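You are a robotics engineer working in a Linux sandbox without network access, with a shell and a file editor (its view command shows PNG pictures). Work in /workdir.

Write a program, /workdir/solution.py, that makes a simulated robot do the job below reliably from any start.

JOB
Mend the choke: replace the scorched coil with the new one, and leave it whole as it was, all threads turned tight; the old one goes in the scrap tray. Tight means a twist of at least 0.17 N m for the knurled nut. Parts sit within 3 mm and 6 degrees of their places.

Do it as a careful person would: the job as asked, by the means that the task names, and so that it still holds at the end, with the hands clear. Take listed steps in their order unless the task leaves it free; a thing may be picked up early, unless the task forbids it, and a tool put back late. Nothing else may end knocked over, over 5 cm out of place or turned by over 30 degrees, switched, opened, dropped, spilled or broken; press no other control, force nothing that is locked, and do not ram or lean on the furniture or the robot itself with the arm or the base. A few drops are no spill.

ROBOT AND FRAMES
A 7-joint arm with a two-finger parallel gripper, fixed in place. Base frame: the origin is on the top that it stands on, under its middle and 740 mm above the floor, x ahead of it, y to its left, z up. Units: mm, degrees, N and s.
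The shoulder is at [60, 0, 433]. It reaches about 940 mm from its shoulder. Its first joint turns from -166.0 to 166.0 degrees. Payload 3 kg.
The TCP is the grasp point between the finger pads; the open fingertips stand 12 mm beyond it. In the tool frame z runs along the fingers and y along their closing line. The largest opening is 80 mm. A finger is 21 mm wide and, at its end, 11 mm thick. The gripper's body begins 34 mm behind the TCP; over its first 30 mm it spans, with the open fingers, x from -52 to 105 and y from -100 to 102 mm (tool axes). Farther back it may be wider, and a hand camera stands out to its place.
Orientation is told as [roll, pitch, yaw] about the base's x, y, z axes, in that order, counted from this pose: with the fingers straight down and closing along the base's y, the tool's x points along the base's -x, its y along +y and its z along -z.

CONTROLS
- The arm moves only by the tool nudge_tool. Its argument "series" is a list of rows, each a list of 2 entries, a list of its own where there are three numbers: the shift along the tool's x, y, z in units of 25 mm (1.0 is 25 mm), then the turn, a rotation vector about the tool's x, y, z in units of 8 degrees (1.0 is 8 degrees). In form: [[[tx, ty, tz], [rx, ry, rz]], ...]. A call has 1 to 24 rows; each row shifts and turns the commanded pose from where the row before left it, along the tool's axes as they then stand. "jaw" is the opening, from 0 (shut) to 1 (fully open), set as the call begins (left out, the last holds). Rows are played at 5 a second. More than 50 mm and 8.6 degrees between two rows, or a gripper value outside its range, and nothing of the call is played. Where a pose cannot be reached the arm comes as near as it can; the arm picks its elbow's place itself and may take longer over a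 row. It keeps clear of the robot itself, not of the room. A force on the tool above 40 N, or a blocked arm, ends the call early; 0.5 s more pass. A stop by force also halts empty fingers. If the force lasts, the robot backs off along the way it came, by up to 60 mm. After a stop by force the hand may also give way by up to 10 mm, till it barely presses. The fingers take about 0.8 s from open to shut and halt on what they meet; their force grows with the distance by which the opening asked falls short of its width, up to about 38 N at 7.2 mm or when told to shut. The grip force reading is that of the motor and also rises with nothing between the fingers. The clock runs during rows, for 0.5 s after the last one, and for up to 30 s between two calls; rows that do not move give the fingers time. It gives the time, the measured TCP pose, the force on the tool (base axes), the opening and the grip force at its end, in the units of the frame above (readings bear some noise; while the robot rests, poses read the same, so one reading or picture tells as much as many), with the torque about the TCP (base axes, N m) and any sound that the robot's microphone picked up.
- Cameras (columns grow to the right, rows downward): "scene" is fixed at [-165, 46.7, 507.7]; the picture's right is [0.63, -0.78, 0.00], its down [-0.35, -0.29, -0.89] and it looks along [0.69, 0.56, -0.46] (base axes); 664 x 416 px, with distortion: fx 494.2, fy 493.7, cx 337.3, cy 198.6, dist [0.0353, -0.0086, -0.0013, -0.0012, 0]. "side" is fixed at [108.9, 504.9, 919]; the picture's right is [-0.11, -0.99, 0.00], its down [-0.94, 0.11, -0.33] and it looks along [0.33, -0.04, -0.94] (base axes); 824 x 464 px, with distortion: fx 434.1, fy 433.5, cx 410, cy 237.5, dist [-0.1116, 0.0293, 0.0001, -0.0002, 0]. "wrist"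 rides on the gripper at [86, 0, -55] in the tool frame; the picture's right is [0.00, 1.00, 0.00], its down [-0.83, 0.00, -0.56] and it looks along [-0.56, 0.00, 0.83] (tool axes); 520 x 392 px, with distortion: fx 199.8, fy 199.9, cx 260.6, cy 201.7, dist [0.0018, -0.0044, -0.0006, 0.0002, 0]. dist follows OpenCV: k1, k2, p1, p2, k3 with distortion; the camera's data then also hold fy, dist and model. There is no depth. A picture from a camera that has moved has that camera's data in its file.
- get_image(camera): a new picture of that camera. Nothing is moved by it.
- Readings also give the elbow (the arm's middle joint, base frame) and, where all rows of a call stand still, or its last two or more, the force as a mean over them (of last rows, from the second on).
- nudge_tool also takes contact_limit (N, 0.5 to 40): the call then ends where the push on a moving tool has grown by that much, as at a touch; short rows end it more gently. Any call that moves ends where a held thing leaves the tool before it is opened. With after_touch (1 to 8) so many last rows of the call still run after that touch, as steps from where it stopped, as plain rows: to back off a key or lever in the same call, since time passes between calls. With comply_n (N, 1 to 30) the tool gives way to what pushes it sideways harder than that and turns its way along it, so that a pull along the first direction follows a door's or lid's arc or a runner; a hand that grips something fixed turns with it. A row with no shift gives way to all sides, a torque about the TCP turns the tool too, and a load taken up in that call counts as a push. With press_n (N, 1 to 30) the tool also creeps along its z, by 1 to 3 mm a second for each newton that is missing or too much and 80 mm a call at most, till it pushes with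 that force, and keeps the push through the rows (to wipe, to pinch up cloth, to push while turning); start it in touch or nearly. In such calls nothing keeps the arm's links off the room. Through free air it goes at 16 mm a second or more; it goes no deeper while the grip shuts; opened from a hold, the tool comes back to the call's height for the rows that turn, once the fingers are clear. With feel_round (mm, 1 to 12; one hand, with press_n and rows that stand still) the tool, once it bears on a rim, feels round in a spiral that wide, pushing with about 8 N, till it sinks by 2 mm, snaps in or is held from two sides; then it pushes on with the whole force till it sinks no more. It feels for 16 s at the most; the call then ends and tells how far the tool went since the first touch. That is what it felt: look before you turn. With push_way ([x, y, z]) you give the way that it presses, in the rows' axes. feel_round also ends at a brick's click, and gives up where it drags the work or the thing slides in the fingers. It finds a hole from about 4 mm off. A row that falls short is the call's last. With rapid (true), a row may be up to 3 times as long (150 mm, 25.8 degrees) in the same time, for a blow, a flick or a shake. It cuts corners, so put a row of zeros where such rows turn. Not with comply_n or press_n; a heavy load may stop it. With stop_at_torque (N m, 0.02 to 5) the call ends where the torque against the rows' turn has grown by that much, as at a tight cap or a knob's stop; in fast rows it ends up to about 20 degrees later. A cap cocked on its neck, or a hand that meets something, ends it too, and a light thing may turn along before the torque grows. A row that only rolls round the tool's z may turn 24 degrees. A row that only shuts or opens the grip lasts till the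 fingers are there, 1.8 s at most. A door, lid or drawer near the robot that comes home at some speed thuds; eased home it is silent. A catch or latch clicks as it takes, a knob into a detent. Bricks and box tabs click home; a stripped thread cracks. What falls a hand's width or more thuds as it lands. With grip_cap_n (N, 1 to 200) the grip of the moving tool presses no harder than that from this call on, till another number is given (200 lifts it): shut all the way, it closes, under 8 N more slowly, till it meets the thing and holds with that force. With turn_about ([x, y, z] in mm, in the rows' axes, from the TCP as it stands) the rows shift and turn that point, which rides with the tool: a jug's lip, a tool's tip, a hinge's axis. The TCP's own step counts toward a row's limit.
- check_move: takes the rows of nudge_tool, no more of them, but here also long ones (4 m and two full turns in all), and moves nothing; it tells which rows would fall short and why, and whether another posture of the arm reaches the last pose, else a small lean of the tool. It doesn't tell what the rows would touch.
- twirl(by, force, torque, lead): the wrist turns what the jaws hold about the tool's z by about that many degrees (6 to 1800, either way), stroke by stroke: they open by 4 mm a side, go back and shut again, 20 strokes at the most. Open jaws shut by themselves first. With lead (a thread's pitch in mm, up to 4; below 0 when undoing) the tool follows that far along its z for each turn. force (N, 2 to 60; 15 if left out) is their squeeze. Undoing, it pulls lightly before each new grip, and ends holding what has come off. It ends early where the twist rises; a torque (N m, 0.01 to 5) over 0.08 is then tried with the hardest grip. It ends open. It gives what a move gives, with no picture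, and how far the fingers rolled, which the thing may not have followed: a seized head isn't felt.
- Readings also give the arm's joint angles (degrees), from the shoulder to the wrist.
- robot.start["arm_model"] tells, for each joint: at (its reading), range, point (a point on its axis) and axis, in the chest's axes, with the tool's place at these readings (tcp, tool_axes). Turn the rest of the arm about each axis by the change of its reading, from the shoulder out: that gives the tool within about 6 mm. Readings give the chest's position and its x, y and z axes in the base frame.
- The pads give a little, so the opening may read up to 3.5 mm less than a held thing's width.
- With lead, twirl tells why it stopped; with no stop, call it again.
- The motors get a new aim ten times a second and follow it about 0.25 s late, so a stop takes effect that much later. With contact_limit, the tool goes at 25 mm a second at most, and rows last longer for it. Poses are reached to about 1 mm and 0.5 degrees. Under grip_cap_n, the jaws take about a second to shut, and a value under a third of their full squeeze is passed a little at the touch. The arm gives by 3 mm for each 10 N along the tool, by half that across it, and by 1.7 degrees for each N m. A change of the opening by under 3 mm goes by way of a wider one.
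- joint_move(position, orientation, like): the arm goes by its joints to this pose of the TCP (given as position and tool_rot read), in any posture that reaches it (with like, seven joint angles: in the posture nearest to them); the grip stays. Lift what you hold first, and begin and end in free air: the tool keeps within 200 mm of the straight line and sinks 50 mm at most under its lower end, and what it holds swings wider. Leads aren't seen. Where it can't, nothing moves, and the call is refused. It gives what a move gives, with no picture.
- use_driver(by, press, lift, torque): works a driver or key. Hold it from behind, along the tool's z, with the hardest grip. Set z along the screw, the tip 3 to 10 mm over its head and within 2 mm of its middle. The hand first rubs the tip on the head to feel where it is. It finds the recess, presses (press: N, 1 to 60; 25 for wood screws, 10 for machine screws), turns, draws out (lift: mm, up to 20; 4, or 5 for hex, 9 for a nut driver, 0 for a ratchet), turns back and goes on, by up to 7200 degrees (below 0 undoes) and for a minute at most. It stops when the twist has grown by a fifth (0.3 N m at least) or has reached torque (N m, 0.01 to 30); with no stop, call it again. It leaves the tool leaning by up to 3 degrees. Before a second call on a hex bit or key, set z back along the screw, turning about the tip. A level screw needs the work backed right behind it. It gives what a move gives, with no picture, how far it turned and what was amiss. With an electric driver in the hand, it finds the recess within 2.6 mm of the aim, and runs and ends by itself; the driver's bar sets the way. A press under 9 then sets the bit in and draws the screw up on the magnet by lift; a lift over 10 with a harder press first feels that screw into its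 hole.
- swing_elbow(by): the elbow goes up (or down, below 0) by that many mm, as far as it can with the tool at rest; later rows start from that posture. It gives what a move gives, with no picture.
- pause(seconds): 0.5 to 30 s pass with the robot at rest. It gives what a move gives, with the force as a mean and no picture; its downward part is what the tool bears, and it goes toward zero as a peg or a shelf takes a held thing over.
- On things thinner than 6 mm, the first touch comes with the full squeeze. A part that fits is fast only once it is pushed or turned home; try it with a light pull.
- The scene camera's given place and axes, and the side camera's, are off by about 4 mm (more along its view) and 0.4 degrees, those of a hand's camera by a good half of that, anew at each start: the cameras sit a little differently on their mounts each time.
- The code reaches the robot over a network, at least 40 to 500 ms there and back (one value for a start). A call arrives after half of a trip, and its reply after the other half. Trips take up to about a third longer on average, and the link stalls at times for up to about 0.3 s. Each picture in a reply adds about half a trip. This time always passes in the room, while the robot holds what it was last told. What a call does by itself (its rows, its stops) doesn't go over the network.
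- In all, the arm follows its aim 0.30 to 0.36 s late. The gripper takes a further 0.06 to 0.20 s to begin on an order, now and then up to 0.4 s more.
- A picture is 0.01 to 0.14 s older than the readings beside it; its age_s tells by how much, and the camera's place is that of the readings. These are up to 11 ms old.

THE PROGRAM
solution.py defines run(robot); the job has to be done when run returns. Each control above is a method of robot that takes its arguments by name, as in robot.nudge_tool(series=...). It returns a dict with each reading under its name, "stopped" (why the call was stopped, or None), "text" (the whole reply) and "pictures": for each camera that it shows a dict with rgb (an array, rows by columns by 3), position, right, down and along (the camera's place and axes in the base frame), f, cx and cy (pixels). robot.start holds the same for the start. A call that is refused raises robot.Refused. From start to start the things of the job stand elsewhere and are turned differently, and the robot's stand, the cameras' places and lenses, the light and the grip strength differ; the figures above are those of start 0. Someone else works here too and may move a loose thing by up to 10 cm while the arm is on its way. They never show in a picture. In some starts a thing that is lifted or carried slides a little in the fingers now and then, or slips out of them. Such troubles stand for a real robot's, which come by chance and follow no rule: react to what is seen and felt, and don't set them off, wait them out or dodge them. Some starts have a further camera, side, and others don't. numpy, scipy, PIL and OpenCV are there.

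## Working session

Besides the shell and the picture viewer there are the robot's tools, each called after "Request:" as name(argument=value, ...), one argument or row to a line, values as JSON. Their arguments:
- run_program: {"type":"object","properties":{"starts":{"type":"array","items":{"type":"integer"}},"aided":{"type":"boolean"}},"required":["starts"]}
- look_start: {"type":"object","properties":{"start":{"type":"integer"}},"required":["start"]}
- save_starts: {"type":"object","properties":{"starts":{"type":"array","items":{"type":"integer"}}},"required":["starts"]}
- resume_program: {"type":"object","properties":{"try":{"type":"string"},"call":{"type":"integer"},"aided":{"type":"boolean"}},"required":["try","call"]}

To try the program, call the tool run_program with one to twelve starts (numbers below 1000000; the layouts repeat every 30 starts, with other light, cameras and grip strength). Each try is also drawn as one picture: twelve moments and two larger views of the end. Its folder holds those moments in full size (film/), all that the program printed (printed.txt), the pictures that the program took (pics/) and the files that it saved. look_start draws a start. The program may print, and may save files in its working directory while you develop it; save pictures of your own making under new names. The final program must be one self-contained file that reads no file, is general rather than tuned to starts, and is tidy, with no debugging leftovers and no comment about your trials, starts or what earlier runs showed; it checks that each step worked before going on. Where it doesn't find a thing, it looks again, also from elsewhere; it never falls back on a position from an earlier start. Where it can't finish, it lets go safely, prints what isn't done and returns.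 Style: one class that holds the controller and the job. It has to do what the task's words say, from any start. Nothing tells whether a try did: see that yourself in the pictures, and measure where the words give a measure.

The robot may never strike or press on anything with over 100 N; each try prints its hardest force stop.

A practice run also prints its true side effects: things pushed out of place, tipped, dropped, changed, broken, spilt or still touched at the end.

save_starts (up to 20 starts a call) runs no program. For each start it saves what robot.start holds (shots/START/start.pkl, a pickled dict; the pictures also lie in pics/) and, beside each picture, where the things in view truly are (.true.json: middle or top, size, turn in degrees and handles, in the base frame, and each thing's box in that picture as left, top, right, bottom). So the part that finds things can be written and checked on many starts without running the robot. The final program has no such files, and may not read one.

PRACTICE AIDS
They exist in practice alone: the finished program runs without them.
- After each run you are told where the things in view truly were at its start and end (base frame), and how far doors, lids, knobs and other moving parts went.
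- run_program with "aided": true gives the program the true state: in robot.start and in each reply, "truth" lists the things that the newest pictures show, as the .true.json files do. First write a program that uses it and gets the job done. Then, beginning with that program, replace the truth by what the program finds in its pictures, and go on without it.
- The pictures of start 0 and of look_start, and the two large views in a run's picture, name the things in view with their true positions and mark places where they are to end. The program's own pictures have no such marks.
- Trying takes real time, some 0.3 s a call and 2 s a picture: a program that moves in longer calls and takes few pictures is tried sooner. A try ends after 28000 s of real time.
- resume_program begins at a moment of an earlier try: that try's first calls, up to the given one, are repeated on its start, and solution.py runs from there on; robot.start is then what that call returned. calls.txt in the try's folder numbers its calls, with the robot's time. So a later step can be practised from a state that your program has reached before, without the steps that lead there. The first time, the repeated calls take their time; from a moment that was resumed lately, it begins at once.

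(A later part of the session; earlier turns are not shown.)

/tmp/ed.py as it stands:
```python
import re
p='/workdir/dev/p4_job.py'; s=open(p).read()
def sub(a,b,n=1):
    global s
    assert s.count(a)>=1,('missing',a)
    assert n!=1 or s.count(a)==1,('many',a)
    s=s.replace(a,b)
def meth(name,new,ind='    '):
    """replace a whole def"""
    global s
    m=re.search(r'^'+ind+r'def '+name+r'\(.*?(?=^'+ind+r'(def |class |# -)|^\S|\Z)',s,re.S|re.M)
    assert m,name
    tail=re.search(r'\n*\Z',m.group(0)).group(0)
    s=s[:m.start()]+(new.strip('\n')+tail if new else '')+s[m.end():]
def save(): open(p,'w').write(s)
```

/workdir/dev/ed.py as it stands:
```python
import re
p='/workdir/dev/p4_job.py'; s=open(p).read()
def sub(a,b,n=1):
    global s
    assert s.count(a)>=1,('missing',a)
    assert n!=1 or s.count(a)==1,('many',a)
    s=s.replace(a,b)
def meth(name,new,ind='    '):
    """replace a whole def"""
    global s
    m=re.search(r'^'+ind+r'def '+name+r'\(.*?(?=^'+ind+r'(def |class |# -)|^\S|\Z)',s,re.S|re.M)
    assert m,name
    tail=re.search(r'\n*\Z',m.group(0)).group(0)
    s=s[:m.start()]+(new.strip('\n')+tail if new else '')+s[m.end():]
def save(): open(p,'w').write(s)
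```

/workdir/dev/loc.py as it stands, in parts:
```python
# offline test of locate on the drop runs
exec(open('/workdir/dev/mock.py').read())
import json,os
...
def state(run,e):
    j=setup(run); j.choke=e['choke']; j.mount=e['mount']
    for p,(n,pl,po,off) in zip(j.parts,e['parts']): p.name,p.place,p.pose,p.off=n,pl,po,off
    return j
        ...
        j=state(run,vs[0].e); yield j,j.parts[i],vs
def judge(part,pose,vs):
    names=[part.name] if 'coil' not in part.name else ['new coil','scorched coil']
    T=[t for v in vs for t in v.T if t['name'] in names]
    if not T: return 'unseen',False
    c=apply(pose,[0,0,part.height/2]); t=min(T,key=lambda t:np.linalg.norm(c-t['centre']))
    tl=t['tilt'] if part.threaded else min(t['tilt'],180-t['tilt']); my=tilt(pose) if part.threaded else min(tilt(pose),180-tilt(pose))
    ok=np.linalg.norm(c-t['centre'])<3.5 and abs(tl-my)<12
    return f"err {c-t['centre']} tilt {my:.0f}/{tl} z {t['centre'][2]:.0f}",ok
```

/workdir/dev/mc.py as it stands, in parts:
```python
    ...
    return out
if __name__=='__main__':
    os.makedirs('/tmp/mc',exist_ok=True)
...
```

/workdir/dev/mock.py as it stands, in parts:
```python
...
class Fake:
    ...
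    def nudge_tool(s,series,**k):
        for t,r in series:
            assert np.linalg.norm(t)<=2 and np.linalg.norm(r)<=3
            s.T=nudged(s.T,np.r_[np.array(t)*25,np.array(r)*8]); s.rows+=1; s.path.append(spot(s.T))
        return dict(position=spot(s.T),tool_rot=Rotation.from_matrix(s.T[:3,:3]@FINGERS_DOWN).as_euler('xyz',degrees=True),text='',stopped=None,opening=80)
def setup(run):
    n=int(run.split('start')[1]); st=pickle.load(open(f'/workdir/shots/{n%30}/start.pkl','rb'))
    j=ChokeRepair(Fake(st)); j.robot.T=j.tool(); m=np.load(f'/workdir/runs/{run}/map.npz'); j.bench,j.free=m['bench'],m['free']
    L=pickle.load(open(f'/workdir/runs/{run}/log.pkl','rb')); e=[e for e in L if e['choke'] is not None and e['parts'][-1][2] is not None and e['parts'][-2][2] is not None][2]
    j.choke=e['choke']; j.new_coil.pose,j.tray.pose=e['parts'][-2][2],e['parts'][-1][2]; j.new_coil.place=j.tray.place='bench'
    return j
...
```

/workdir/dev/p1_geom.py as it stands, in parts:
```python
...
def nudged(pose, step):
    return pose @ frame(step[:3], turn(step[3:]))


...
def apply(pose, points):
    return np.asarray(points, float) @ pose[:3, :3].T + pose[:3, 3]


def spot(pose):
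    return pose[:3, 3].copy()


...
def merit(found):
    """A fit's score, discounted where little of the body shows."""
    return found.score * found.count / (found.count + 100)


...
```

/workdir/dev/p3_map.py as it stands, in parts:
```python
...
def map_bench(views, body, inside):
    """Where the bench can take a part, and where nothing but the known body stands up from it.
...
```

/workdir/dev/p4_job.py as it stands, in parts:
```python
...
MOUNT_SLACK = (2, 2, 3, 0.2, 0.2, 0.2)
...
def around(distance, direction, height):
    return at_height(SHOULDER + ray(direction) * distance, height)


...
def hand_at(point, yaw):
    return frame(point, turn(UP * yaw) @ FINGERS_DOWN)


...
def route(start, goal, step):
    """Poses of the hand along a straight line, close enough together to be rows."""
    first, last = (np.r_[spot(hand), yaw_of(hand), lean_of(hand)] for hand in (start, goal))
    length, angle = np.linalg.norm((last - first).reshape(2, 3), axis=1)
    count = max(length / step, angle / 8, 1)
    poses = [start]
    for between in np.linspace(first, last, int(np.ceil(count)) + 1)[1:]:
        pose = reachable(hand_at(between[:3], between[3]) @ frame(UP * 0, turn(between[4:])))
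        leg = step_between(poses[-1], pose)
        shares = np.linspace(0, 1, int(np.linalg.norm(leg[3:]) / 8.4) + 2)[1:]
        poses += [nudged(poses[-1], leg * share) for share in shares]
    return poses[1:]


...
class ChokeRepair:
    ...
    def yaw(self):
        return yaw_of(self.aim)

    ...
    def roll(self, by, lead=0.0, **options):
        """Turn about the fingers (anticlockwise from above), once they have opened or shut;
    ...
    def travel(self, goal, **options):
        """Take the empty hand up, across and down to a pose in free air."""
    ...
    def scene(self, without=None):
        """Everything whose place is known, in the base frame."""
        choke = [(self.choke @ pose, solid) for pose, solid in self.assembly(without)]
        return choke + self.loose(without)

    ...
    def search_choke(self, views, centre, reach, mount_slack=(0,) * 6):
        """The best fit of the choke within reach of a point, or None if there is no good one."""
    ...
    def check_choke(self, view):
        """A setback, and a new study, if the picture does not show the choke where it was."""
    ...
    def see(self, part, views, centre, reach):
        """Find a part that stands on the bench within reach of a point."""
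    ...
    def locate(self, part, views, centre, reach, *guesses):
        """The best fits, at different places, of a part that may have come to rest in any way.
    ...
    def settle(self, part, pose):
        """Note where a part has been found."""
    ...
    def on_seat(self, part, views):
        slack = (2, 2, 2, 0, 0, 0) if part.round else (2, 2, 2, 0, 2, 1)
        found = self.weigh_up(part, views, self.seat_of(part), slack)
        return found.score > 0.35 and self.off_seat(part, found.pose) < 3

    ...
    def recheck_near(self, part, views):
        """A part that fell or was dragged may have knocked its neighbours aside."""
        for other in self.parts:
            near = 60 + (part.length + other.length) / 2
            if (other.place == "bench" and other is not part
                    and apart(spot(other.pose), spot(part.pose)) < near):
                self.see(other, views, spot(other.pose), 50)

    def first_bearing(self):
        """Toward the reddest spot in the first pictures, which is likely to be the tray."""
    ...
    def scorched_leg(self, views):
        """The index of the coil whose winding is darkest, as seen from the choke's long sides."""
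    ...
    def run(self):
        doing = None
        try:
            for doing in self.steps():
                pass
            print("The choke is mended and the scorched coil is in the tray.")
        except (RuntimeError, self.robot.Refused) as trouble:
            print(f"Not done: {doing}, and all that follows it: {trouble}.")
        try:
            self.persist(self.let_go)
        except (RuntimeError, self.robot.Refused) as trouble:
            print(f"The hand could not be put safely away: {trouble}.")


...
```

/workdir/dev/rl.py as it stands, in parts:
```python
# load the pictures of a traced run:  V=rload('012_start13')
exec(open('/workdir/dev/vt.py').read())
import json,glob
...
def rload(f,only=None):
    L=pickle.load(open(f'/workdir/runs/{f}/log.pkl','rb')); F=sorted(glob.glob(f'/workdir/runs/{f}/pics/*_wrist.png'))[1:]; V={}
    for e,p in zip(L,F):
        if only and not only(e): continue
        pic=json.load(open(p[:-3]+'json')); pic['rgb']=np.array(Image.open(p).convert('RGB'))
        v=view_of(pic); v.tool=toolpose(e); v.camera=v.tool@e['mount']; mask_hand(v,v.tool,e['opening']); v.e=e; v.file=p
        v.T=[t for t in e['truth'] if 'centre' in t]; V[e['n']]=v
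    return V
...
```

```bash
cd /workdir; cat > /tmp/e7.py <<'EOF'
exec(open('/workdir/dev/ed.py').read())
sub('''    length, angle = np.linalg.norm((last - first).reshape(2, 3), axis=1)
    count = max(length / step, angle / 8, 1)
''','''    change = last - first
    count = max(np.linalg.norm(change[:3]) / step, np.linalg.norm(change[3:]) / 8, 1)
''')
sub('''except (RuntimeError, self.robot.Refused) as trouble:''','except Exception as trouble:',2)
save()
EOF
python3 /tmp/e7.py; cat dev/rl.py | head -30
cat > /tmp/eq2.py <<'EOF'
import sys
ver=sys.argv[1]
src=open('/workdir/dev/mock.py').read().replace('/workdir/dev/p','/workdir/dev/'+ver+'p')
exec(open('/workdir/dev/loc.py').read().split('if __name__')[0].split('def judge')[0].replace("exec(open('/workdir/dev/mock.py').read())",src))
run='028_start54'
V=rload(run,lambda e:True); V=list(V.values())
# vision, on the recorded pictures
j=state(run,V[12].e); print('first',round(j.first_bearing(),2))
f=j.search_choke(V[:4],around(500,45,0),400,MOUNT_SLACK); print(f and spot(f.pose),f and round(f.score,4))
j=state(run,V[9].e); print('leg',j.scorched_leg(V[4:9]))
b,fr=map_bench(V[:9],j.scene(),spot(j.choke)); print(b.sum(),fr.sum())
for p in (j.tray,j.new_coil): print(j.see(p,V[:4],spot(p.pose),200),spot(p.pose))
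for k in range(14,len(V),3):
    v=V[k]; j=state(run,v.e); j.study_choke=lambda:print('study')
    try: j.check_choke(v); r='ok'
    except Setback: r='setback'
    print(k,r,[bool(j.on_seat(p,[v])) for p in j.bars])
    lost=[p for p in j.parts if p.place=='lost' and p.pose is not None]
    for p in lost:
        F=j.locate(p,[v],apply(p.pose,p.waist),100); print(p.name,[(round(merit(f),4),spot(f.pose)) for f in F])
        if F: j.settle(p,F[0].pose); j.recheck_near(p,[v]); print(p.place)
# motion
j=setup(run); rng=np.random.default_rng(0)
for k in range(30):
    g=nudged(hand_at(around(rng.uniform(250,820),rng.uniform(-40,90),rng.uniform(20,330)),rng.uniform(0,120)),[0,0,0,*rng.normal(0,8,2),0])
    R=route(j.aim,g,30); j.travel(g); j.roll(20,lead=1,jaw=0); j.roll(-20); print(len(R),spot(j.aim),round(j.yaw(),2),j.robot.rows)
EOF
(python3 /tmp/eq2.py old7/ > /tmp/eq_old.txt 2>&1 &  python3 /tmp/eq2.py "" > /tmp/eq_new.txt 2>&1; wait); diff /tmp/eq_old.txt /tmp/eq_new.txt && echo same; cut -c1-150 /tmp/eq_new.txt | sed -n '1,32p;$p'
```

```text
# load the pictures of a traced run:  V=rload('012_start13')
exec(open('/workdir/dev/vt.py').read())
import json,glob
from PIL import Image
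SOL={'knurled nut':NUT,'clamp bar':CLAMP,'insulating bar':INSULATOR,'iron yoke':YOKE,'spacer ring':RING,'new coil':COIL,'scorched coil':COIL,'scrap tray':TRAY}
def rload(f,only=None):
    L=pickle.load(open(f'/workdir/runs/{f}/log.pkl','rb')); F=sorted(glob.glob(f'/workdir/runs/{f}/pics/*_wrist.png'))[1:]; V={}
    for e,p in zip(L,F):
        if only and not only(e): continue
        pic=json.load(open(p[:-3]+'json')); pic['rgb']=np.array(Image.open(p).convert('RGB'))
        v=view_of(pic); v.tool=toolpose(e); v.camera=v.tool@e['mount']; mask_hand(v,v.tool,e['opening']); v.e=e; v.file=p
        v.T=[t for t in e['truth'] if 'centre' in t]; V[e['n']]=v
    return V
def crop(v,body,pose,half=45,k=5,others=(),at=None):
    im=draw(v,body,pose,k,others); c=project(v,apply(pose,[at if at is not None else [0,0,8]]))[0]
    im=cv2.copyMakeBorder(im,*[half*k*2]*4,cv2.BORDER_CONSTANT); x,y=(c*k).astype(int)+half*k
    return (im[max(y,0):y+2*half*k,max(x,0):x+2*half*k]*1.5).clip(0,255).astype(np.uint8)
131,132c131,132
<   File "<string>", line 936, in travel
<   File "<string>", line 919, in untwist
---
>   File "<string>", line 956, in travel
>   File "<string>", line 939, in untwist
first 29.83
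[581.3 463.1   0. ] 0.7172
leg 1
14651 22011
True [426.2 216.7   0. ]
True [366.9 408.7   0. ]
14 ok [True, False, False]
17 ok [True, False, False]
20 ok [False, False, False]
23 ok [False, False, False]
scorched coil [(0.4219, array([554.6, 439.1,  19.4])), (0.3876, array([442.3, 280.7,  45.9])), (0.272, array([506.3, 388. ,  73.2]))]
astray
26 ok [False, False, False]
scorched coil [(0.4486, array([550.4, 435.9,  19.4])), (0.3567, array([391.3, 374.6,  35. ])), (0.329, array([474.3, 353.8,  88.2]))]
seat
29 ok [False, False, False]
scorched coil [(0.4229, array([553.9, 434.9,  19.3])), (0.4229, array([553.9, 434.9,  19.3])), (0.3342, array([469.5, 378.5, 109. ]))]
seat
32 ok [False, False, False]
scorched coil [(0.4346, array([553.4, 437. ,  20.4])), (0.4321, array([365. , 407.7,   5.2])), (0.3391, array([416. , 284.7,  43.4]))]
seat
35 ok [False, False, False]
scorched coil [(0.4259, array([551.1, 438.2,  20.3])), (0.3931, array([420.7, 288. ,  47.9])), (0.3285, array([396.7, 387.6,  45.2]))]
seat
38 ok [False, False, False]
scorched coil [(0.4236, array([553.3, 434.9,  20. ])), (0.3897, array([421. , 279. ,  32.8])), (0.3822, array([491.6, 386.7,  93. ]))]
seat
41 ok [False, False, False]
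scorched coil [(0.4502, array([550.4, 435. ,  19.7])), (0.36, array([386.4, 371.4,  29.9])), (0.3455, array([483.5, 364.1,  86.2]))]
seat
44 ok [False, False, False]
scorched coil [(0.421, array([417.3, 238.8,  46.5])), (0.4183, array([376.7, 295. ,  40.7])), (0.3937, array([405.1, 275. ,  42.2]))]
KeyError: 'joint angles'
```

```bash
cd /workdir; sed -i "s/text='',stopped=None,opening=80)/text='',stopped=None,opening=80)|{'joint angles':[0]*7}/" dev/mock.py; sed -i 's/range(14,len(V),3)/range(14,30,9)/' /tmp/eq2.py
(python3 /tmp/eq2.py old7/ > /tmp/eq_old.txt 2>&1 &  python3 /tmp/eq2.py "" > /tmp/eq_new.txt 2>&1; wait); diff /tmp/eq_old.txt /tmp/eq_new.txt && echo same; tail -3 /tmp/eq_new.txt; grep -nE "!!|> (hunt|locate|scrap)|^ *= " runs/028_start54/log.txt | sed -n '/scrap/,+40p' | cut -c1-170 | head -48
```

```text
same
37 [ 88.2 527.9 261.5] 37.06 577
23 [733.9 334.4 127.7] 119.39 602
18 [370.5 684.5 228. ] 115.01 621
216:> scrap scorched coil
222:    = <[551.3 436.9   0. ] 45.3>  [(0.68, 1133), (0.68, 1133), (0.4, 963), (0.42, 716)]
227: !! InterruptedError the scorched coil slipped out of the fingers
231:> scrap scorched coil
232: > hunt scorched coil
245:  > locate scorched coil [view,view,view,view] [493.9 334.9 140.9] 140
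247:    = [(0.47, [556.0, 438.0, 23.0], 6), (0.28, [357.0, 416.0, 25.0], 98), (0.25, [416.0, 288.0, 47.0], 95)]
259:  > locate scorched coil [view,view,view,view] [554.5 437.4  39.6] 30
260:    = [(0.35, [566.0, 447.0, 20.0], 28), (0.35, [535.0, 427.0, 16.0], 31), (0.33, [566.0, 446.0, 21.0], 27)]
273:  > locate scorched coil [view,view,view,view] [493.9 334.9 140.9] 330
275:    = [(0.67, [554.0, 438.0, 19.0], 2), (0.54, [550.0, 442.0, 17.0], 9), (0.31, [435.0, 256.0, 23.0], 78)]
287:  > locate scorched coil [view,view,view,view] [553.6 437.8  35.7] 30
288:    = [(0.35, [568.0, 447.0, 19.0], 30), (0.34, [535.0, 425.0, 17.0], 32), (0.33, [563.0, 419.0, 16.0], 32)]
300:  > locate scorched coil [view,view,view,view] [552.1 439.9  34.2] 30
301:    = [(0.33, [567.0, 445.0, 21.0], 27), (0.33, [563.0, 420.0, 17.0], 31), (0.32, [537.0, 426.0, 19.0], 29)]
313:  > locate scorched coil [view,view,view,view] [423.8 268.9  26.3] 30
314:    = [(0.31, [409.0, 282.0, 45.0], 97), (0.31, [411.0, 284.0, 44.0], 97), (0.31, [382.0, 253.0, 40.0], 94)]
327:  > locate scorched coil [view,view,view,view] [493.9 334.9 140.9] 180
328:    = [(0.64, [553.0, 437.0, 21.0], 1), (0.31, [509.0, 264.0, 20.0], 73), (0.29, [479.0, 295.0, 21.0], 72)]
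340:  > locate scorched coil [view,view,view,view] [553.1 437.2  37.9] 30
341:    = [(0.34, [542.0, 420.0, 16.0], 30), (0.33, [560.0, 452.0, 19.0], 27), (0.33, [568.0, 447.0, 19.0], 31)]
353:  > locate scorched coil [view,view,view,view] [497.5 252.6  24.7] 30
354:    = [(0.25, [467.0, 207.0, 24.0], 87), (0.21, [481.0, 291.0, 23.0], 80)]
366:  > locate scorched coil [view,view,view,view] [467.8 283.4  26.5] 30
367:    = [(0.29, [455.0, 269.0, 22.0], 86), (0.27, [444.0, 281.0, 39.0], 82), (0.21, [498.0, 276.0, 44.0], 86)]
380:  > locate scorched coil [view,view,view,view] [471.7 317.7   0. ] 350
381:    = [(0.68, [555.0, 438.0, 19.0], 2), (0.57, [554.0, 439.0, 17.0], 4), (0.29, [437.0, 257.0, 24.0], 80)]
393:  > locate scorched coil [view,view,view,view] [554.3 437.6  35.8] 30
394:    = [(0.32, [543.0, 421.0, 19.0], 30), (0.32, [582.0, 470.0, 24.0], 68), (0.31, [543.0, 420.0, 19.0], 30)]
406:  > locate scorched coil [view,view,view,view] [553.6 438.3  34.1] 30
407:    = [(0.36, [569.0, 448.0, 16.0], 31), (0.34, [561.0, 453.0, 19.0], 30), (0.33, [567.0, 447.0, 20.0], 29)]
419:  > locate scorched coil [view,view,view,view] [424.2 268.2  26.8] 30
420:    = [(0.32, [402.0, 224.0, 44.0], 85), (0.3, [406.0, 279.0, 44.0], 96), (0.29, [412.0, 284.0, 42.0], 95)]
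433:  > locate scorched coil [view,view,view,view] [171.1 508.    0. ] 350
435:    = [(0.33, [419.0, 278.0, 17.0], 58), (0.31, [383.0, 314.0, 36.0], 96)]
447:  > locate scorched coil [view,view,view,view] [427.2 266.3  25.5] 30
448:    = [(0.29, [410.0, 280.0, 53.0], 99), (0.27, [416.0, 259.0, 32.0], 82), (0.25, [443.0, 281.0, 54.0], 97)]
460:  > locate scorched coil [view,view,view,view] [375.2 328.4  34.1] 30
461:    = []
475:  > locate scorched coil [view,view,view,view] [579.6 -21.2   0. ] 350
476:    = [(0.28, [461.0, 211.0, 20.0], 84), (0.37, [593.0, -81.0, 33.0], 90)]
521:> scrap scorched coil
522: > hunt scorched coil
535:  > locate scorched coil [view,view,view,view] [543.8 427.3  35.3] 140
536:    = [(0.38, [544.0, 430.0, 21.0], 15), (0.33, [567.0, 443.0, 19.0], 29), (0.32, [568.0, 443.0, 19.0], 29)]
548:  > locate scorched coil [view,view,view,view] [543.8 427.3  35.3] 330
549:    = [(0.64, [553.0, 434.0, 19.0], 1), (0.64, [553.0, 434.0, 19.0], 1), (0.34, [490.0, 284.0, 21.0], 64)]
561:  > locate scorched coil [view,view,view,view] [553.  434.3  35.8] 30
```

```bash
cd /workdir && ls && ls dev && cat dev/build.sh && wc -l dev/p*.py
```

```text
dev
pics
runs
shots
solution.py
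start0
summ.py
base.py
build.sh
cases.py
ed.py
exp_cramp.py
exp_drop.py
exp_flip.py
exp_hand.py
exp_slip.py
exp_survey.py
lay.py
lays.py
loc.py
mc.py
mock.py
mont.py
old
old2
old3
old4
old5
old6
old7
ortho.py
p1_geom.py
p2_parts.py
p3_map.py
p4_job.py
rl.py
s.sh
spy.py
v.sh
vt.py
w.sh
#!/bin/sh
# build.sh [final | slip DROPS SALT]
cd /workdir/dev
cat p1_geom.py p2_parts.py p3_map.py p4_job.py > ../solution.py
[ "$1" = final ] || cat spy.py >> ../solution.py
[ "$1" = slip ] && { cat exp_slip.py; echo "DROPS=$2; SALT=$3"; } >> ../solution.py
python3 -c "import ast;ast.parse(open('../solution.py').read())"
  402 dev/p1_geom.py
   86 dev/p2_parts.py
  136 dev/p3_map.py
 1294 dev/p4_job.py
 1918 total
```

```bash
cd /workdir && sed -n 1,420p dev/p4_job.py
```

```text
# ----------------------------------------------------------------------------------------- arm

SHOULDER = np.array([60.0, 0.0, 433.0])
UPPER_ARM, FOREARM = 327, 393
WRIST_REACH = (225, 710)      # from the shoulder
ROLL_RANGE = (-98, 202)       # the wrist's range of yaw, counted from the hand's bearing
NUT_REACH = (310, 780)        # radii at which the hand can turn a nut with the fingers down
LEAN_RANGE = np.array([[-30, -32, 0], [30, 45, 0]])     # about the tool's axes, near the bench
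CLAMP_MIDDLE = 96             # the height at which the whole choke is gripped
OVER_CHOKE = 145              # a height of the TCP that clears the choke
OVER_ALL = 330                # and one that clears everything on the bench
CLUTTER = 105                 # the height allowed for what is seen to stand up, but is not known
TALL = 280                    # and the most that it may have
THREAD = 6.0                  # turns, of 1 mm each, from a stud's first thread to the nut's seat
TIGHT = 0.27
GRASP_PRICES = {"usual": 0, "square": 40, "rough": 200}
MOUNT_SLACK = (2, 2, 3, 0.2, 0.2, 0.2)
STUD_FEET = np.array([[x, 0, 0] for x in STUDS])
ATTEMPTS = [(0, 0, 0), (0, 0, 0), (0, 0, 0.5), (0, 0, -0.5),    # along, across, twist
            (1, 0, 0), (-1, 0, 0), (0, 1, 0), (0, -1, 0)]

Setback = InterruptedError    # an attempt went wrong; look again and retry


def bearing(point):
    point = np.asarray(point)
    return np.degrees(np.arctan2(point[..., 1], point[..., 0] - SHOULDER[0]))


def radius(point):
    point = np.asarray(point)
    return np.hypot(point[..., 0] - SHOULDER[0], point[..., 1])


def around(distance, direction, height):
    return at_height(SHOULDER + ray(direction) * distance, height)


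def overreach(hand, shift=0):
    """How far the wrist is out of its reach, or bent too far back, with the hand in a pose, or in
    each of many, or after each of many shifts."""
    point, fingers = hand[..., :3, 3] + shift, hand[..., :3, 2]
    back = SHOULDER - point + 207 * fingers
    along, across = -(back * fingers).sum(-1), np.linalg.norm(np.cross(back, fingers), axis=-1) - 88
    wrist = np.hypot(along, across)
    span = wrist.clip(*WRIST_REACH)
    corner = np.arccos((FOREARM ** 2 + span ** 2 - UPPER_ARM ** 2) / (2 * FOREARM * span))
    lean = np.arccos(np.clip(-fingers[..., 2], -1, 1))
    bend = np.degrees(corner - np.arctan2(across, along) + 0.3 * lean)
    return np.abs(wrist - span) + 3 * np.maximum(bend - 18, 0)


def reachable(hand):
    """The same pose, but leaning in or out as far as the arm needs to get there."""
    leans = np.arange(-45, 45.1, 0.5)
    hands = np.tile(hand, (len(leans), 1, 1))
    hands[:, :3, :3] = turn(np.outer(leans, ray(bearing(spot(hand)) + 90))) @ hand[:3, :3]
    return hands[np.argmin(np.abs(leans) + 60 * overreach(hands))]


def hand_at(point, yaw):
    return frame(point, turn(UP * yaw) @ FINGERS_DOWN)


def leaning(point, yaw, pitch):
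    return nudged(hand_at(point, yaw), [0, 0, 0, 0, pitch, 0])


def unwound(point, yaw):
    """A yaw as the wrist counts it at a point, without a jump anywhere in its range."""
    middle = bearing(point) + np.mean(ROLL_RANGE)
    return middle + wrap(yaw - middle)


def roll_left(point, yaw):
    """How far the wrist is from the nearer end of its range; below 0 it is beyond it."""
    return np.ptp(ROLL_RANGE) / 2 - np.abs(wrap(yaw - bearing(point) - np.mean(ROLL_RANGE)))


def yaw_of(hand):
    axes = hand[:3, :3] @ FINGERS_DOWN
    yaw = np.degrees(np.arctan2(axes[1, 0] - axes[0, 1], axes[0, 0] + axes[1, 1]))
    return float(unwound(spot(hand), yaw))


def lean_of(hand):
    """The turn about its own axes that has taken the hand from pointing straight down."""
    return turn_between(turn(UP * yaw_of(hand)) @ FINGERS_DOWN, hand[:3, :3])


def route(start, goal, step):
    """Poses of the hand along a straight line, close enough together to be rows."""
    first, last = (np.r_[spot(hand), yaw_of(hand), lean_of(hand)] for hand in (start, goal))
    change = last - first
    count = max(np.linalg.norm(change[:3]) / step, np.linalg.norm(change[3:]) / 8, 1)
    poses = [start]
    for between in np.linspace(first, last, int(np.ceil(count)) + 1)[1:]:
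        pose = reachable(hand_at(between[:3], between[3]) @ frame(UP * 0, turn(between[4:])))
        leg = step_between(poses[-1], pose)
        shares = np.linspace(0, 1, int(np.linalg.norm(leg[3:]) / 8.4) + 2)[1:]
        poses += [nudged(poses[-1], leg * share) for share in shares]
    return poses[1:]


@cache
def underside(opening, spacing=5):
    """Points on the lower faces of the fingers and of the gripper's body, on its sides and round
    the wrist, in the tool frame."""
    gap = opening / 2
    faces = [(-10, 10, gap, gap + 11, 12), (-10, 10, gap, gap + 19, -2),
             (-12, 12, gap, gap + 26, -11), (-13, 13, gap + 15, gap + 56, -22),
             (-28, 28, 0, 104, -33), (-40, 40, 0, 90, -42), (-52, 70, 0, 35, -45),
             (68, 98, 0, 22, -49)]
    faces += [(x, x, 0, y, z) for x, y in ((-52, 35), (-40, 90), (40, 90)) for z in (-70, -95)]
    wrist = ray(np.arange(0, 360, 30))[:, None] * 52 - np.outer(np.arange(120, 281, 20), UP)
    points = [(x, side * y, z) for x0, x1, y0, y1, z in faces for side in (-1, 1)
              for x in np.linspace(x0, x1, int(np.ceil((x1 - x0) / spacing)) + 1)
              for y in np.linspace(y0, y1, int(np.ceil((y1 - y0) / spacing)) + 1)]
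    return np.vstack([points, *wrist])


def failures(part, pose):
    """A price for each time that about this pose has been of no use with the part."""
    return sum(60 for other in part.tried
               if np.abs(other - pose)[:3, :3].max() < 0.5 and apart(spot(other), spot(pose)) < 40)


def righting(in_hand):
    """The lean that brings a held part as near to upright as the bench allows, and the tilt
    that is left."""
    wanted = turn_between(FINGERS_DOWN, in_hand[:3, :3].T)
    lean = wanted.clip(*LEAN_RANGE)
    return lean, float(np.linalg.norm(wanted - lean))


def standing(part, in_hand, foot, yaw):
    """The hand's pose that stands a held part on a point."""
    hand = hand_at(UP * 0, yaw) @ frame(UP * 0, turn(righting(in_hand)[0]))
    lowest = apply(hand @ in_hand, part.points)[:, 2].min()
    return frame(foot - at_height(apply(hand @ in_hand, part.waist), lowest), hand[:3, :3])


def grasps(part):
    """All the ways to have a loose part between the pads with the hand about upright.  Their kind
    is "usual" (as on the choke), "square" (pads flat on its sides) or "rough" (just anyhow), and
    leeway is how much higher the hand may stay."""
    shifts = [0] if part.round else np.linspace(-1, 1, 9) * (part.length / 2 - 12)
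    pitches = range(-180, 180, 15) if part.round else range(-45, 46, 15)
    vectors = [[0, pitch, 0] for pitch in pitches] + [[-90, 0, 0], [90, 0, 0]]
    ways = [("square", pose, pivoted(pose, part.waist, vector) @ frame(part.waist, FINGERS_DOWN))
            for pose in alike(part, part.pose) for vector in vectors]
    ways += [("usual", pose, pose @ part.grip) for pose in alike(part, part.pose)]
    waist = apply(part.pose, part.waist)
    ways += [("rough", part.pose, reachable(leaning(waist, heading(part.pose) + yaw, pitch)))
             for yaw in range(0, 360, 15 if part.round else 180) for pitch in range(-30, 46, 15)]
    for kind, pose, hand in ways:
        lean = lean_of(hand)
        if (hand[2, 2] > 0 or np.abs(lean - lean.clip(*LEAN_RANGE)).max() > 2
                or roll_left(spot(hand), yaw_of(hand)) < 0.5 * np.linalg.norm(lean)):
            continue
        width = float(np.ptp(apply(pose, part.points) @ hand[:3, 1]))
        price = GRASP_PRICES[kind] + 0.3 * np.linalg.norm(lean)
        if kind == "rough":
            price += 2 * (width - part.width)
        leeway = 3.5 if kind == "usual" else 12 * abs(hand[2, 2]) + 10 * abs(hand[2, 0]) - 1.5
        for shift in [0] if kind == "usual" else shifts:
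            yield Record(kind=kind, pose=pose, hand=frame(pose[:3, 0] * shift) @ hand, width=width,
                         price=price + 0.5 * abs(shift), leeway=leeway)


def tops(part):
    """Points on top of a loose part where a fingertip may press, the middle one first."""
    own = apply(part.pose, part.points)
    if part.round:
        top = own[own[:, 2] > own[:, 2].max() - 2]
        return top.mean(0) + 0.75 * np.vstack([UP * 0, top[::1 + len(top) // 8] - top.mean(0)])
    slices = [own[np.abs(part.points[:, 0] - share * part.length) < 6]
              for share in (0, -0.2, 0.2, -0.4, 0.4)]
    return [points[points[:, 2] > points[:, 2].max() - 2].mean(0) for points in slices]


class ChokeRepair:
    """The controller and the job."""

    def __init__(self, robot):
        self.robot, self.reading = robot, robot.start
        self.aim, self.doubt = self.tool(), 0.1
        self.mount = inverse(self.tool()) @ view_of(robot.start["pictures"]["wrist"]).camera
        self.views, self.trail = [], []
        self.choke = self.bench = self.free = None
        self.held = self.in_hand = None
        self.held_width, self.held_as_usual = 0.0, False
        self.nuts = [nut_on(x) for x in STUDS]
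        self.bars = bars()
        self.rings = [ring_on(x) for x in LEGS]
        self.coils = [coil_on(x, "coil") for x in LEGS]
        self.new_coil, self.tray = coil_on(0, "new coil"), scrap_tray()
        self.new_coil.place = self.tray.place = "lost"
        self.parts = [*self.nuts, *self.bars, *self.rings, *self.coils, self.new_coil, self.tray]

    # ---------------------------------------------------------------------------------- moving

    def tool(self):
        axes = Rotation.from_euler("xyz", self.reading["tool_rot"], degrees=True).as_matrix()
        return frame(self.reading["position"], axes @ FINGERS_DOWN)

    def yaw(self):
        return yaw_of(self.aim)

    def fell_short(self):
        return "out of reach" in self.reading["text"]

    def play(self, poses, **options):
        """Take the commanded pose through these poses; False if the arm stopped before the end."""
        for first in range(0, len(poses), 24):
            batch = poses[first:first + 24]
            steps = np.array([step_between(a, b) for a, b in zip([self.aim, *batch], batch)])
            rows = (steps.reshape(-1, 2, 3) / [[25], [8]]).round(5).tolist()
            self.reading = self.robot.nudge_tool(series=rows, **options)
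            stopped = self.reading["stopped"] or self.fell_short()
            if stopped or "press_n" in options:
                self.aim, self.doubt = self.tool(), 4.0
            else:
                self.aim = batch[-1]
                self.doubt += 0.3 * (np.linalg.norm(steps[:, :3], axis=1).sum() / 300) ** 2
            self.check_hold()
            if stopped:
                return False
            if np.linalg.norm(spot(self.tool()) - spot(self.aim)) > 18:
                self.doubt = 4.0
                return False
        return True

    def check_hold(self):
        part = self.held
        if part and self.reading["opening"] < self.held_width - 6:
            part.pose, part.place, self.held = self.tool() @ self.in_hand, "lost", None
            raise Setback(f"the {part.name} slipped out of the fingers")

    def reckon(self):
        """Rows are relative, so the commanded pose is reckoned; draw it to the measured one."""
        gain = self.doubt / (self.doubt + 1)
        self.aim = nudged(self.aim, gain * step_between(self.aim, self.tool()))
        self.doubt *= 1 - gain

    def sweep(self, poses, **options):
        """Go through poses in free air."""
        if not self.play(poses, **options):
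            raise Setback("the arm was stopped on its way")
        self.reckon()

    def move(self, goal, step, **options):
        return self.play(route(self.aim, goal, step), **options)

    def glide(self, goal, step=45, **options):
        self.sweep(route(self.aim, goal, step), **options)

    def home_in(self, goal):
        """Close what gap is left between the measured pose and a goal."""
        for _ in range(2):
            if np.linalg.norm(spot(self.tool()) - spot(goal)) > 1.2:
                self.doubt += 3
                self.reckon()
                self.move(goal, 2, contact_limit=5)

    def rise(self, height):
        if self.aim[2, 3] < height - 1:
            self.glide(lifted_to(self.aim, height), step=30 if self.held else 45)

    def roll(self, by, lead=0.0, **options):
        """Turn about the fingers (anticlockwise from above), once they have opened or shut;
        lead is a rise at the end."""
        count = max(1, int(np.ceil(abs(by) / 23.9)))
        poses = [nudged(self.aim, [0, 0, 0, 0, 0, -by * (i + 1) / count]) for i in range(count)]
        if "jaw" in options:
            poses.insert(0, self.aim)
        if lead:
            poses.append(raised(poses[-1], lead))
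        return self.play(poses, **options)

    def set_jaw(self, opening):
        self.play([self.aim] * 2, jaw=min(opening / 80, 1))

    def lower(self, goal, careful, force=3.0, fine=2.0):
        """Go down to a pose, the last stretch slowly; True if something was touched."""
        brink = raised(goal, careful)
        poses = route(self.aim, brink, 5) if self.aim[2, 3] > brink[2, 3] + 1 else [self.aim]
        return not self.play(poses + route(poses[-1], goal, fine), contact_limit=force)

    def by_joints(self, point, roll):
        """Go by the joints into a posture with the elbow upright; False if there is no way."""
        towards = float(bearing(point))
        try:
            self.reading = self.robot.joint_move(
                position=point.tolist(), orientation=[0, 0, float(wrap(towards + roll))],
                like=[towards, -15, 0, 145, 0, 50, -roll])
        except self.robot.Refused:
            return False
        self.aim, self.doubt = self.tool(), 1.0
        return True

    def swing(self, point):
        """Go to a point high over the bench; if the stand's mast is in the way, pass inside it."""
        towards = bearing(spot(self.aim))
        detours = [around(200, towards + side, 700) for side in (35, 70, 0, -35, -70)]
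        if not self.by_joints(point, -90):
            if not any(self.by_joints(via, -90) and self.by_joints(point, -90) for via in detours):
                raise Setback("the arm finds no way to the bench")

    def untwist(self, cramped=False):
        """Take up the plain posture again if it is cramped, or if a joint has turned over.  Where
        the hand cannot rise straight up for that, the whole arm rises about its shoulder."""
        angles = self.reading["joint angles"]
        if cramped or (angles[1] < -10 and abs(angles[2]) > 80) or abs(angles[4]) > 100:
            if not self.move(lifted_to(self.aim, max(self.aim[2, 3], OVER_ALL)), 45):
                axis = ray(bearing(spot(self.aim)) - 90)
                self.sweep([pivoted(np.eye(4), SHOULDER, axis * by) @ self.aim
                            for by in np.linspace(2.5, 25, 10)], contact_limit=5)
            self.swing(around(410, bearing(spot(self.aim)), 390))

    def least_height(self, goal):
        """OVER_ALL if the way to a pose passes closer to something tall than its ends lie."""
        if self.free is None:
            return 0
        way = look_up(room(~self.free), np.linspace(spot(self.aim), spot(goal), 30))
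        return OVER_ALL * (way.min() < min(way[0], way[-1], 100) - 25)

    def travel(self, goal, **options):
        """Take the empty hand up, across and down to a pose in free air."""
        self.untwist()
        turning = yaw_of(goal) - self.yaw()
        if apart(spot(self.aim), spot(goal)) > 15 or abs(turning) > 10:
            height = max(OVER_CHOKE, goal[2, 3], self.least_height(goal))
            self.rise(height)
            if abs(turning) > 45:
                low, high = bearing(spot(self.aim)) + np.array(ROLL_RANGE)
                self.roll(np.clip(yaw_of(goal), low, high) - self.yaw())
            self.glide(lifted_to(goal, height), **options)
            if height - goal[2, 3] < 1:
                return
        self.glide(goal, step=30, **options)

    def carry(self, goal, floor=30):
        """Take the held part to just above a pose of the hand, as low as the things on the way
        allow, so that it cannot fall far."""
        relief = np.maximum(spread(self.relief(), 15), floor)
        points = np.vstack([underside(self.held_width, 10), apply(self.in_hand, self.held.points)])
        way = [self.aim, *route(self.aim, goal, 30)]
        need = np.array([hand[2, 3] + overlap(relief, apply(hand, points)) + 12 for hand in way])
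        need = np.maximum(maximum_filter1d(need, 3), self.least_height(goal))
        need[0] = max(need[0], self.aim[2, 3])
        heights = np.minimum(np.maximum.accumulate(need), np.maximum.accumulate(need[::-1])[::-1])
        poses = [self.aim]
        for hand, height in zip(way, heights):
            poses += route(poses[-1], lifted_to(hand, height), 40)
        self.sweep(poses[1:])

    def nearest_yaw(self, point, yaws):
        yaws = [float(unwound(point, yaw)) for yaw in yaws if roll_left(point, yaw) >= 0]
        return min(yaws, key=lambda yaw: abs(yaw - self.yaw()))

    # ---------------------------------------------------------------------------------- seeing

    def look(self):
        view = view_of(self.robot.get_image(camera="wrist")["pictures"]["wrist"])
        view.tool = self.tool()
        view.camera = view.tool @ self.mount
        mask_hand(view, view.tool, self.reading["opening"])
        return view

    def look_round(self, point, facing):
        """Pictures from one point, with the hand turned to each side that the wrist allows."""
        yaws = sorted(unwound(point, yaw) for yaw in facing + np.arange(0, 360, 90)
                      if roll_left(point, yaw) >= 0)
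        views = []
        for yaw in yaws[::1 if self.yaw() < np.mean(yaws) else -1]:
            self.travel(hand_at(point, yaw), jaw=1)
            views.append(self.look())
        return views

    def reseat_camera(self, step, views):
        self.mount = nudged(self.mount, step)
        for view in views:
            view.camera = view.tool @ self.mount

    def assembly(self, *without):
        """The core and the parts that are on it, in the choke's frame."""
        seated = [part for part in self.parts
                  if part.place == "seat" and not any(part is other for other in without)]
        return placed(CORE) + [(frame(part.seat + UP * part.off), solid)
                               for part in seated for solid in part.solids]

    def seat_of(self, part):
        return self.choke @ frame(part.seat + UP * part.off)

    def off_seat(self, part, pose):
        return np.linalg.norm(spot(pose) - spot(self.seat_of(part)))

    def loose(self, without=None):
        """The parts that lie about at known places, in the base frame."""
        return [(part.pose, solid) for part in self.parts for solid in part.solids
                if part.place in ("bench", "tray", "astray") and part is not without]

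    def scene(self, without=None):
        """Everything whose place is known, in the base frame."""
        choke = [(self.choke @ pose, solid) for pose, solid in self.assembly(without)]
        return choke + self.loose(without)

    def relief(self, without=None, rim=CLUTTER):
        """The known things, and the unknown ones rising steeply from the height of their rims."""
        unknown = np.clip(2 * room(self.free), rim, TALL) * ~self.free
        return np.maximum(relief_of(self.scene(without)), unknown)

    def search_choke(self, views, centre, reach, mount_slack=(0,) * 6):
        """The best fit of the choke within reach of a point, or None if there is no good one."""
        body = self.assembly()
        poses = candidates(views, body, [(np.eye(4), range(0, 180, 3))], centre, reach,
                           3, 2 + reach // 100)
```

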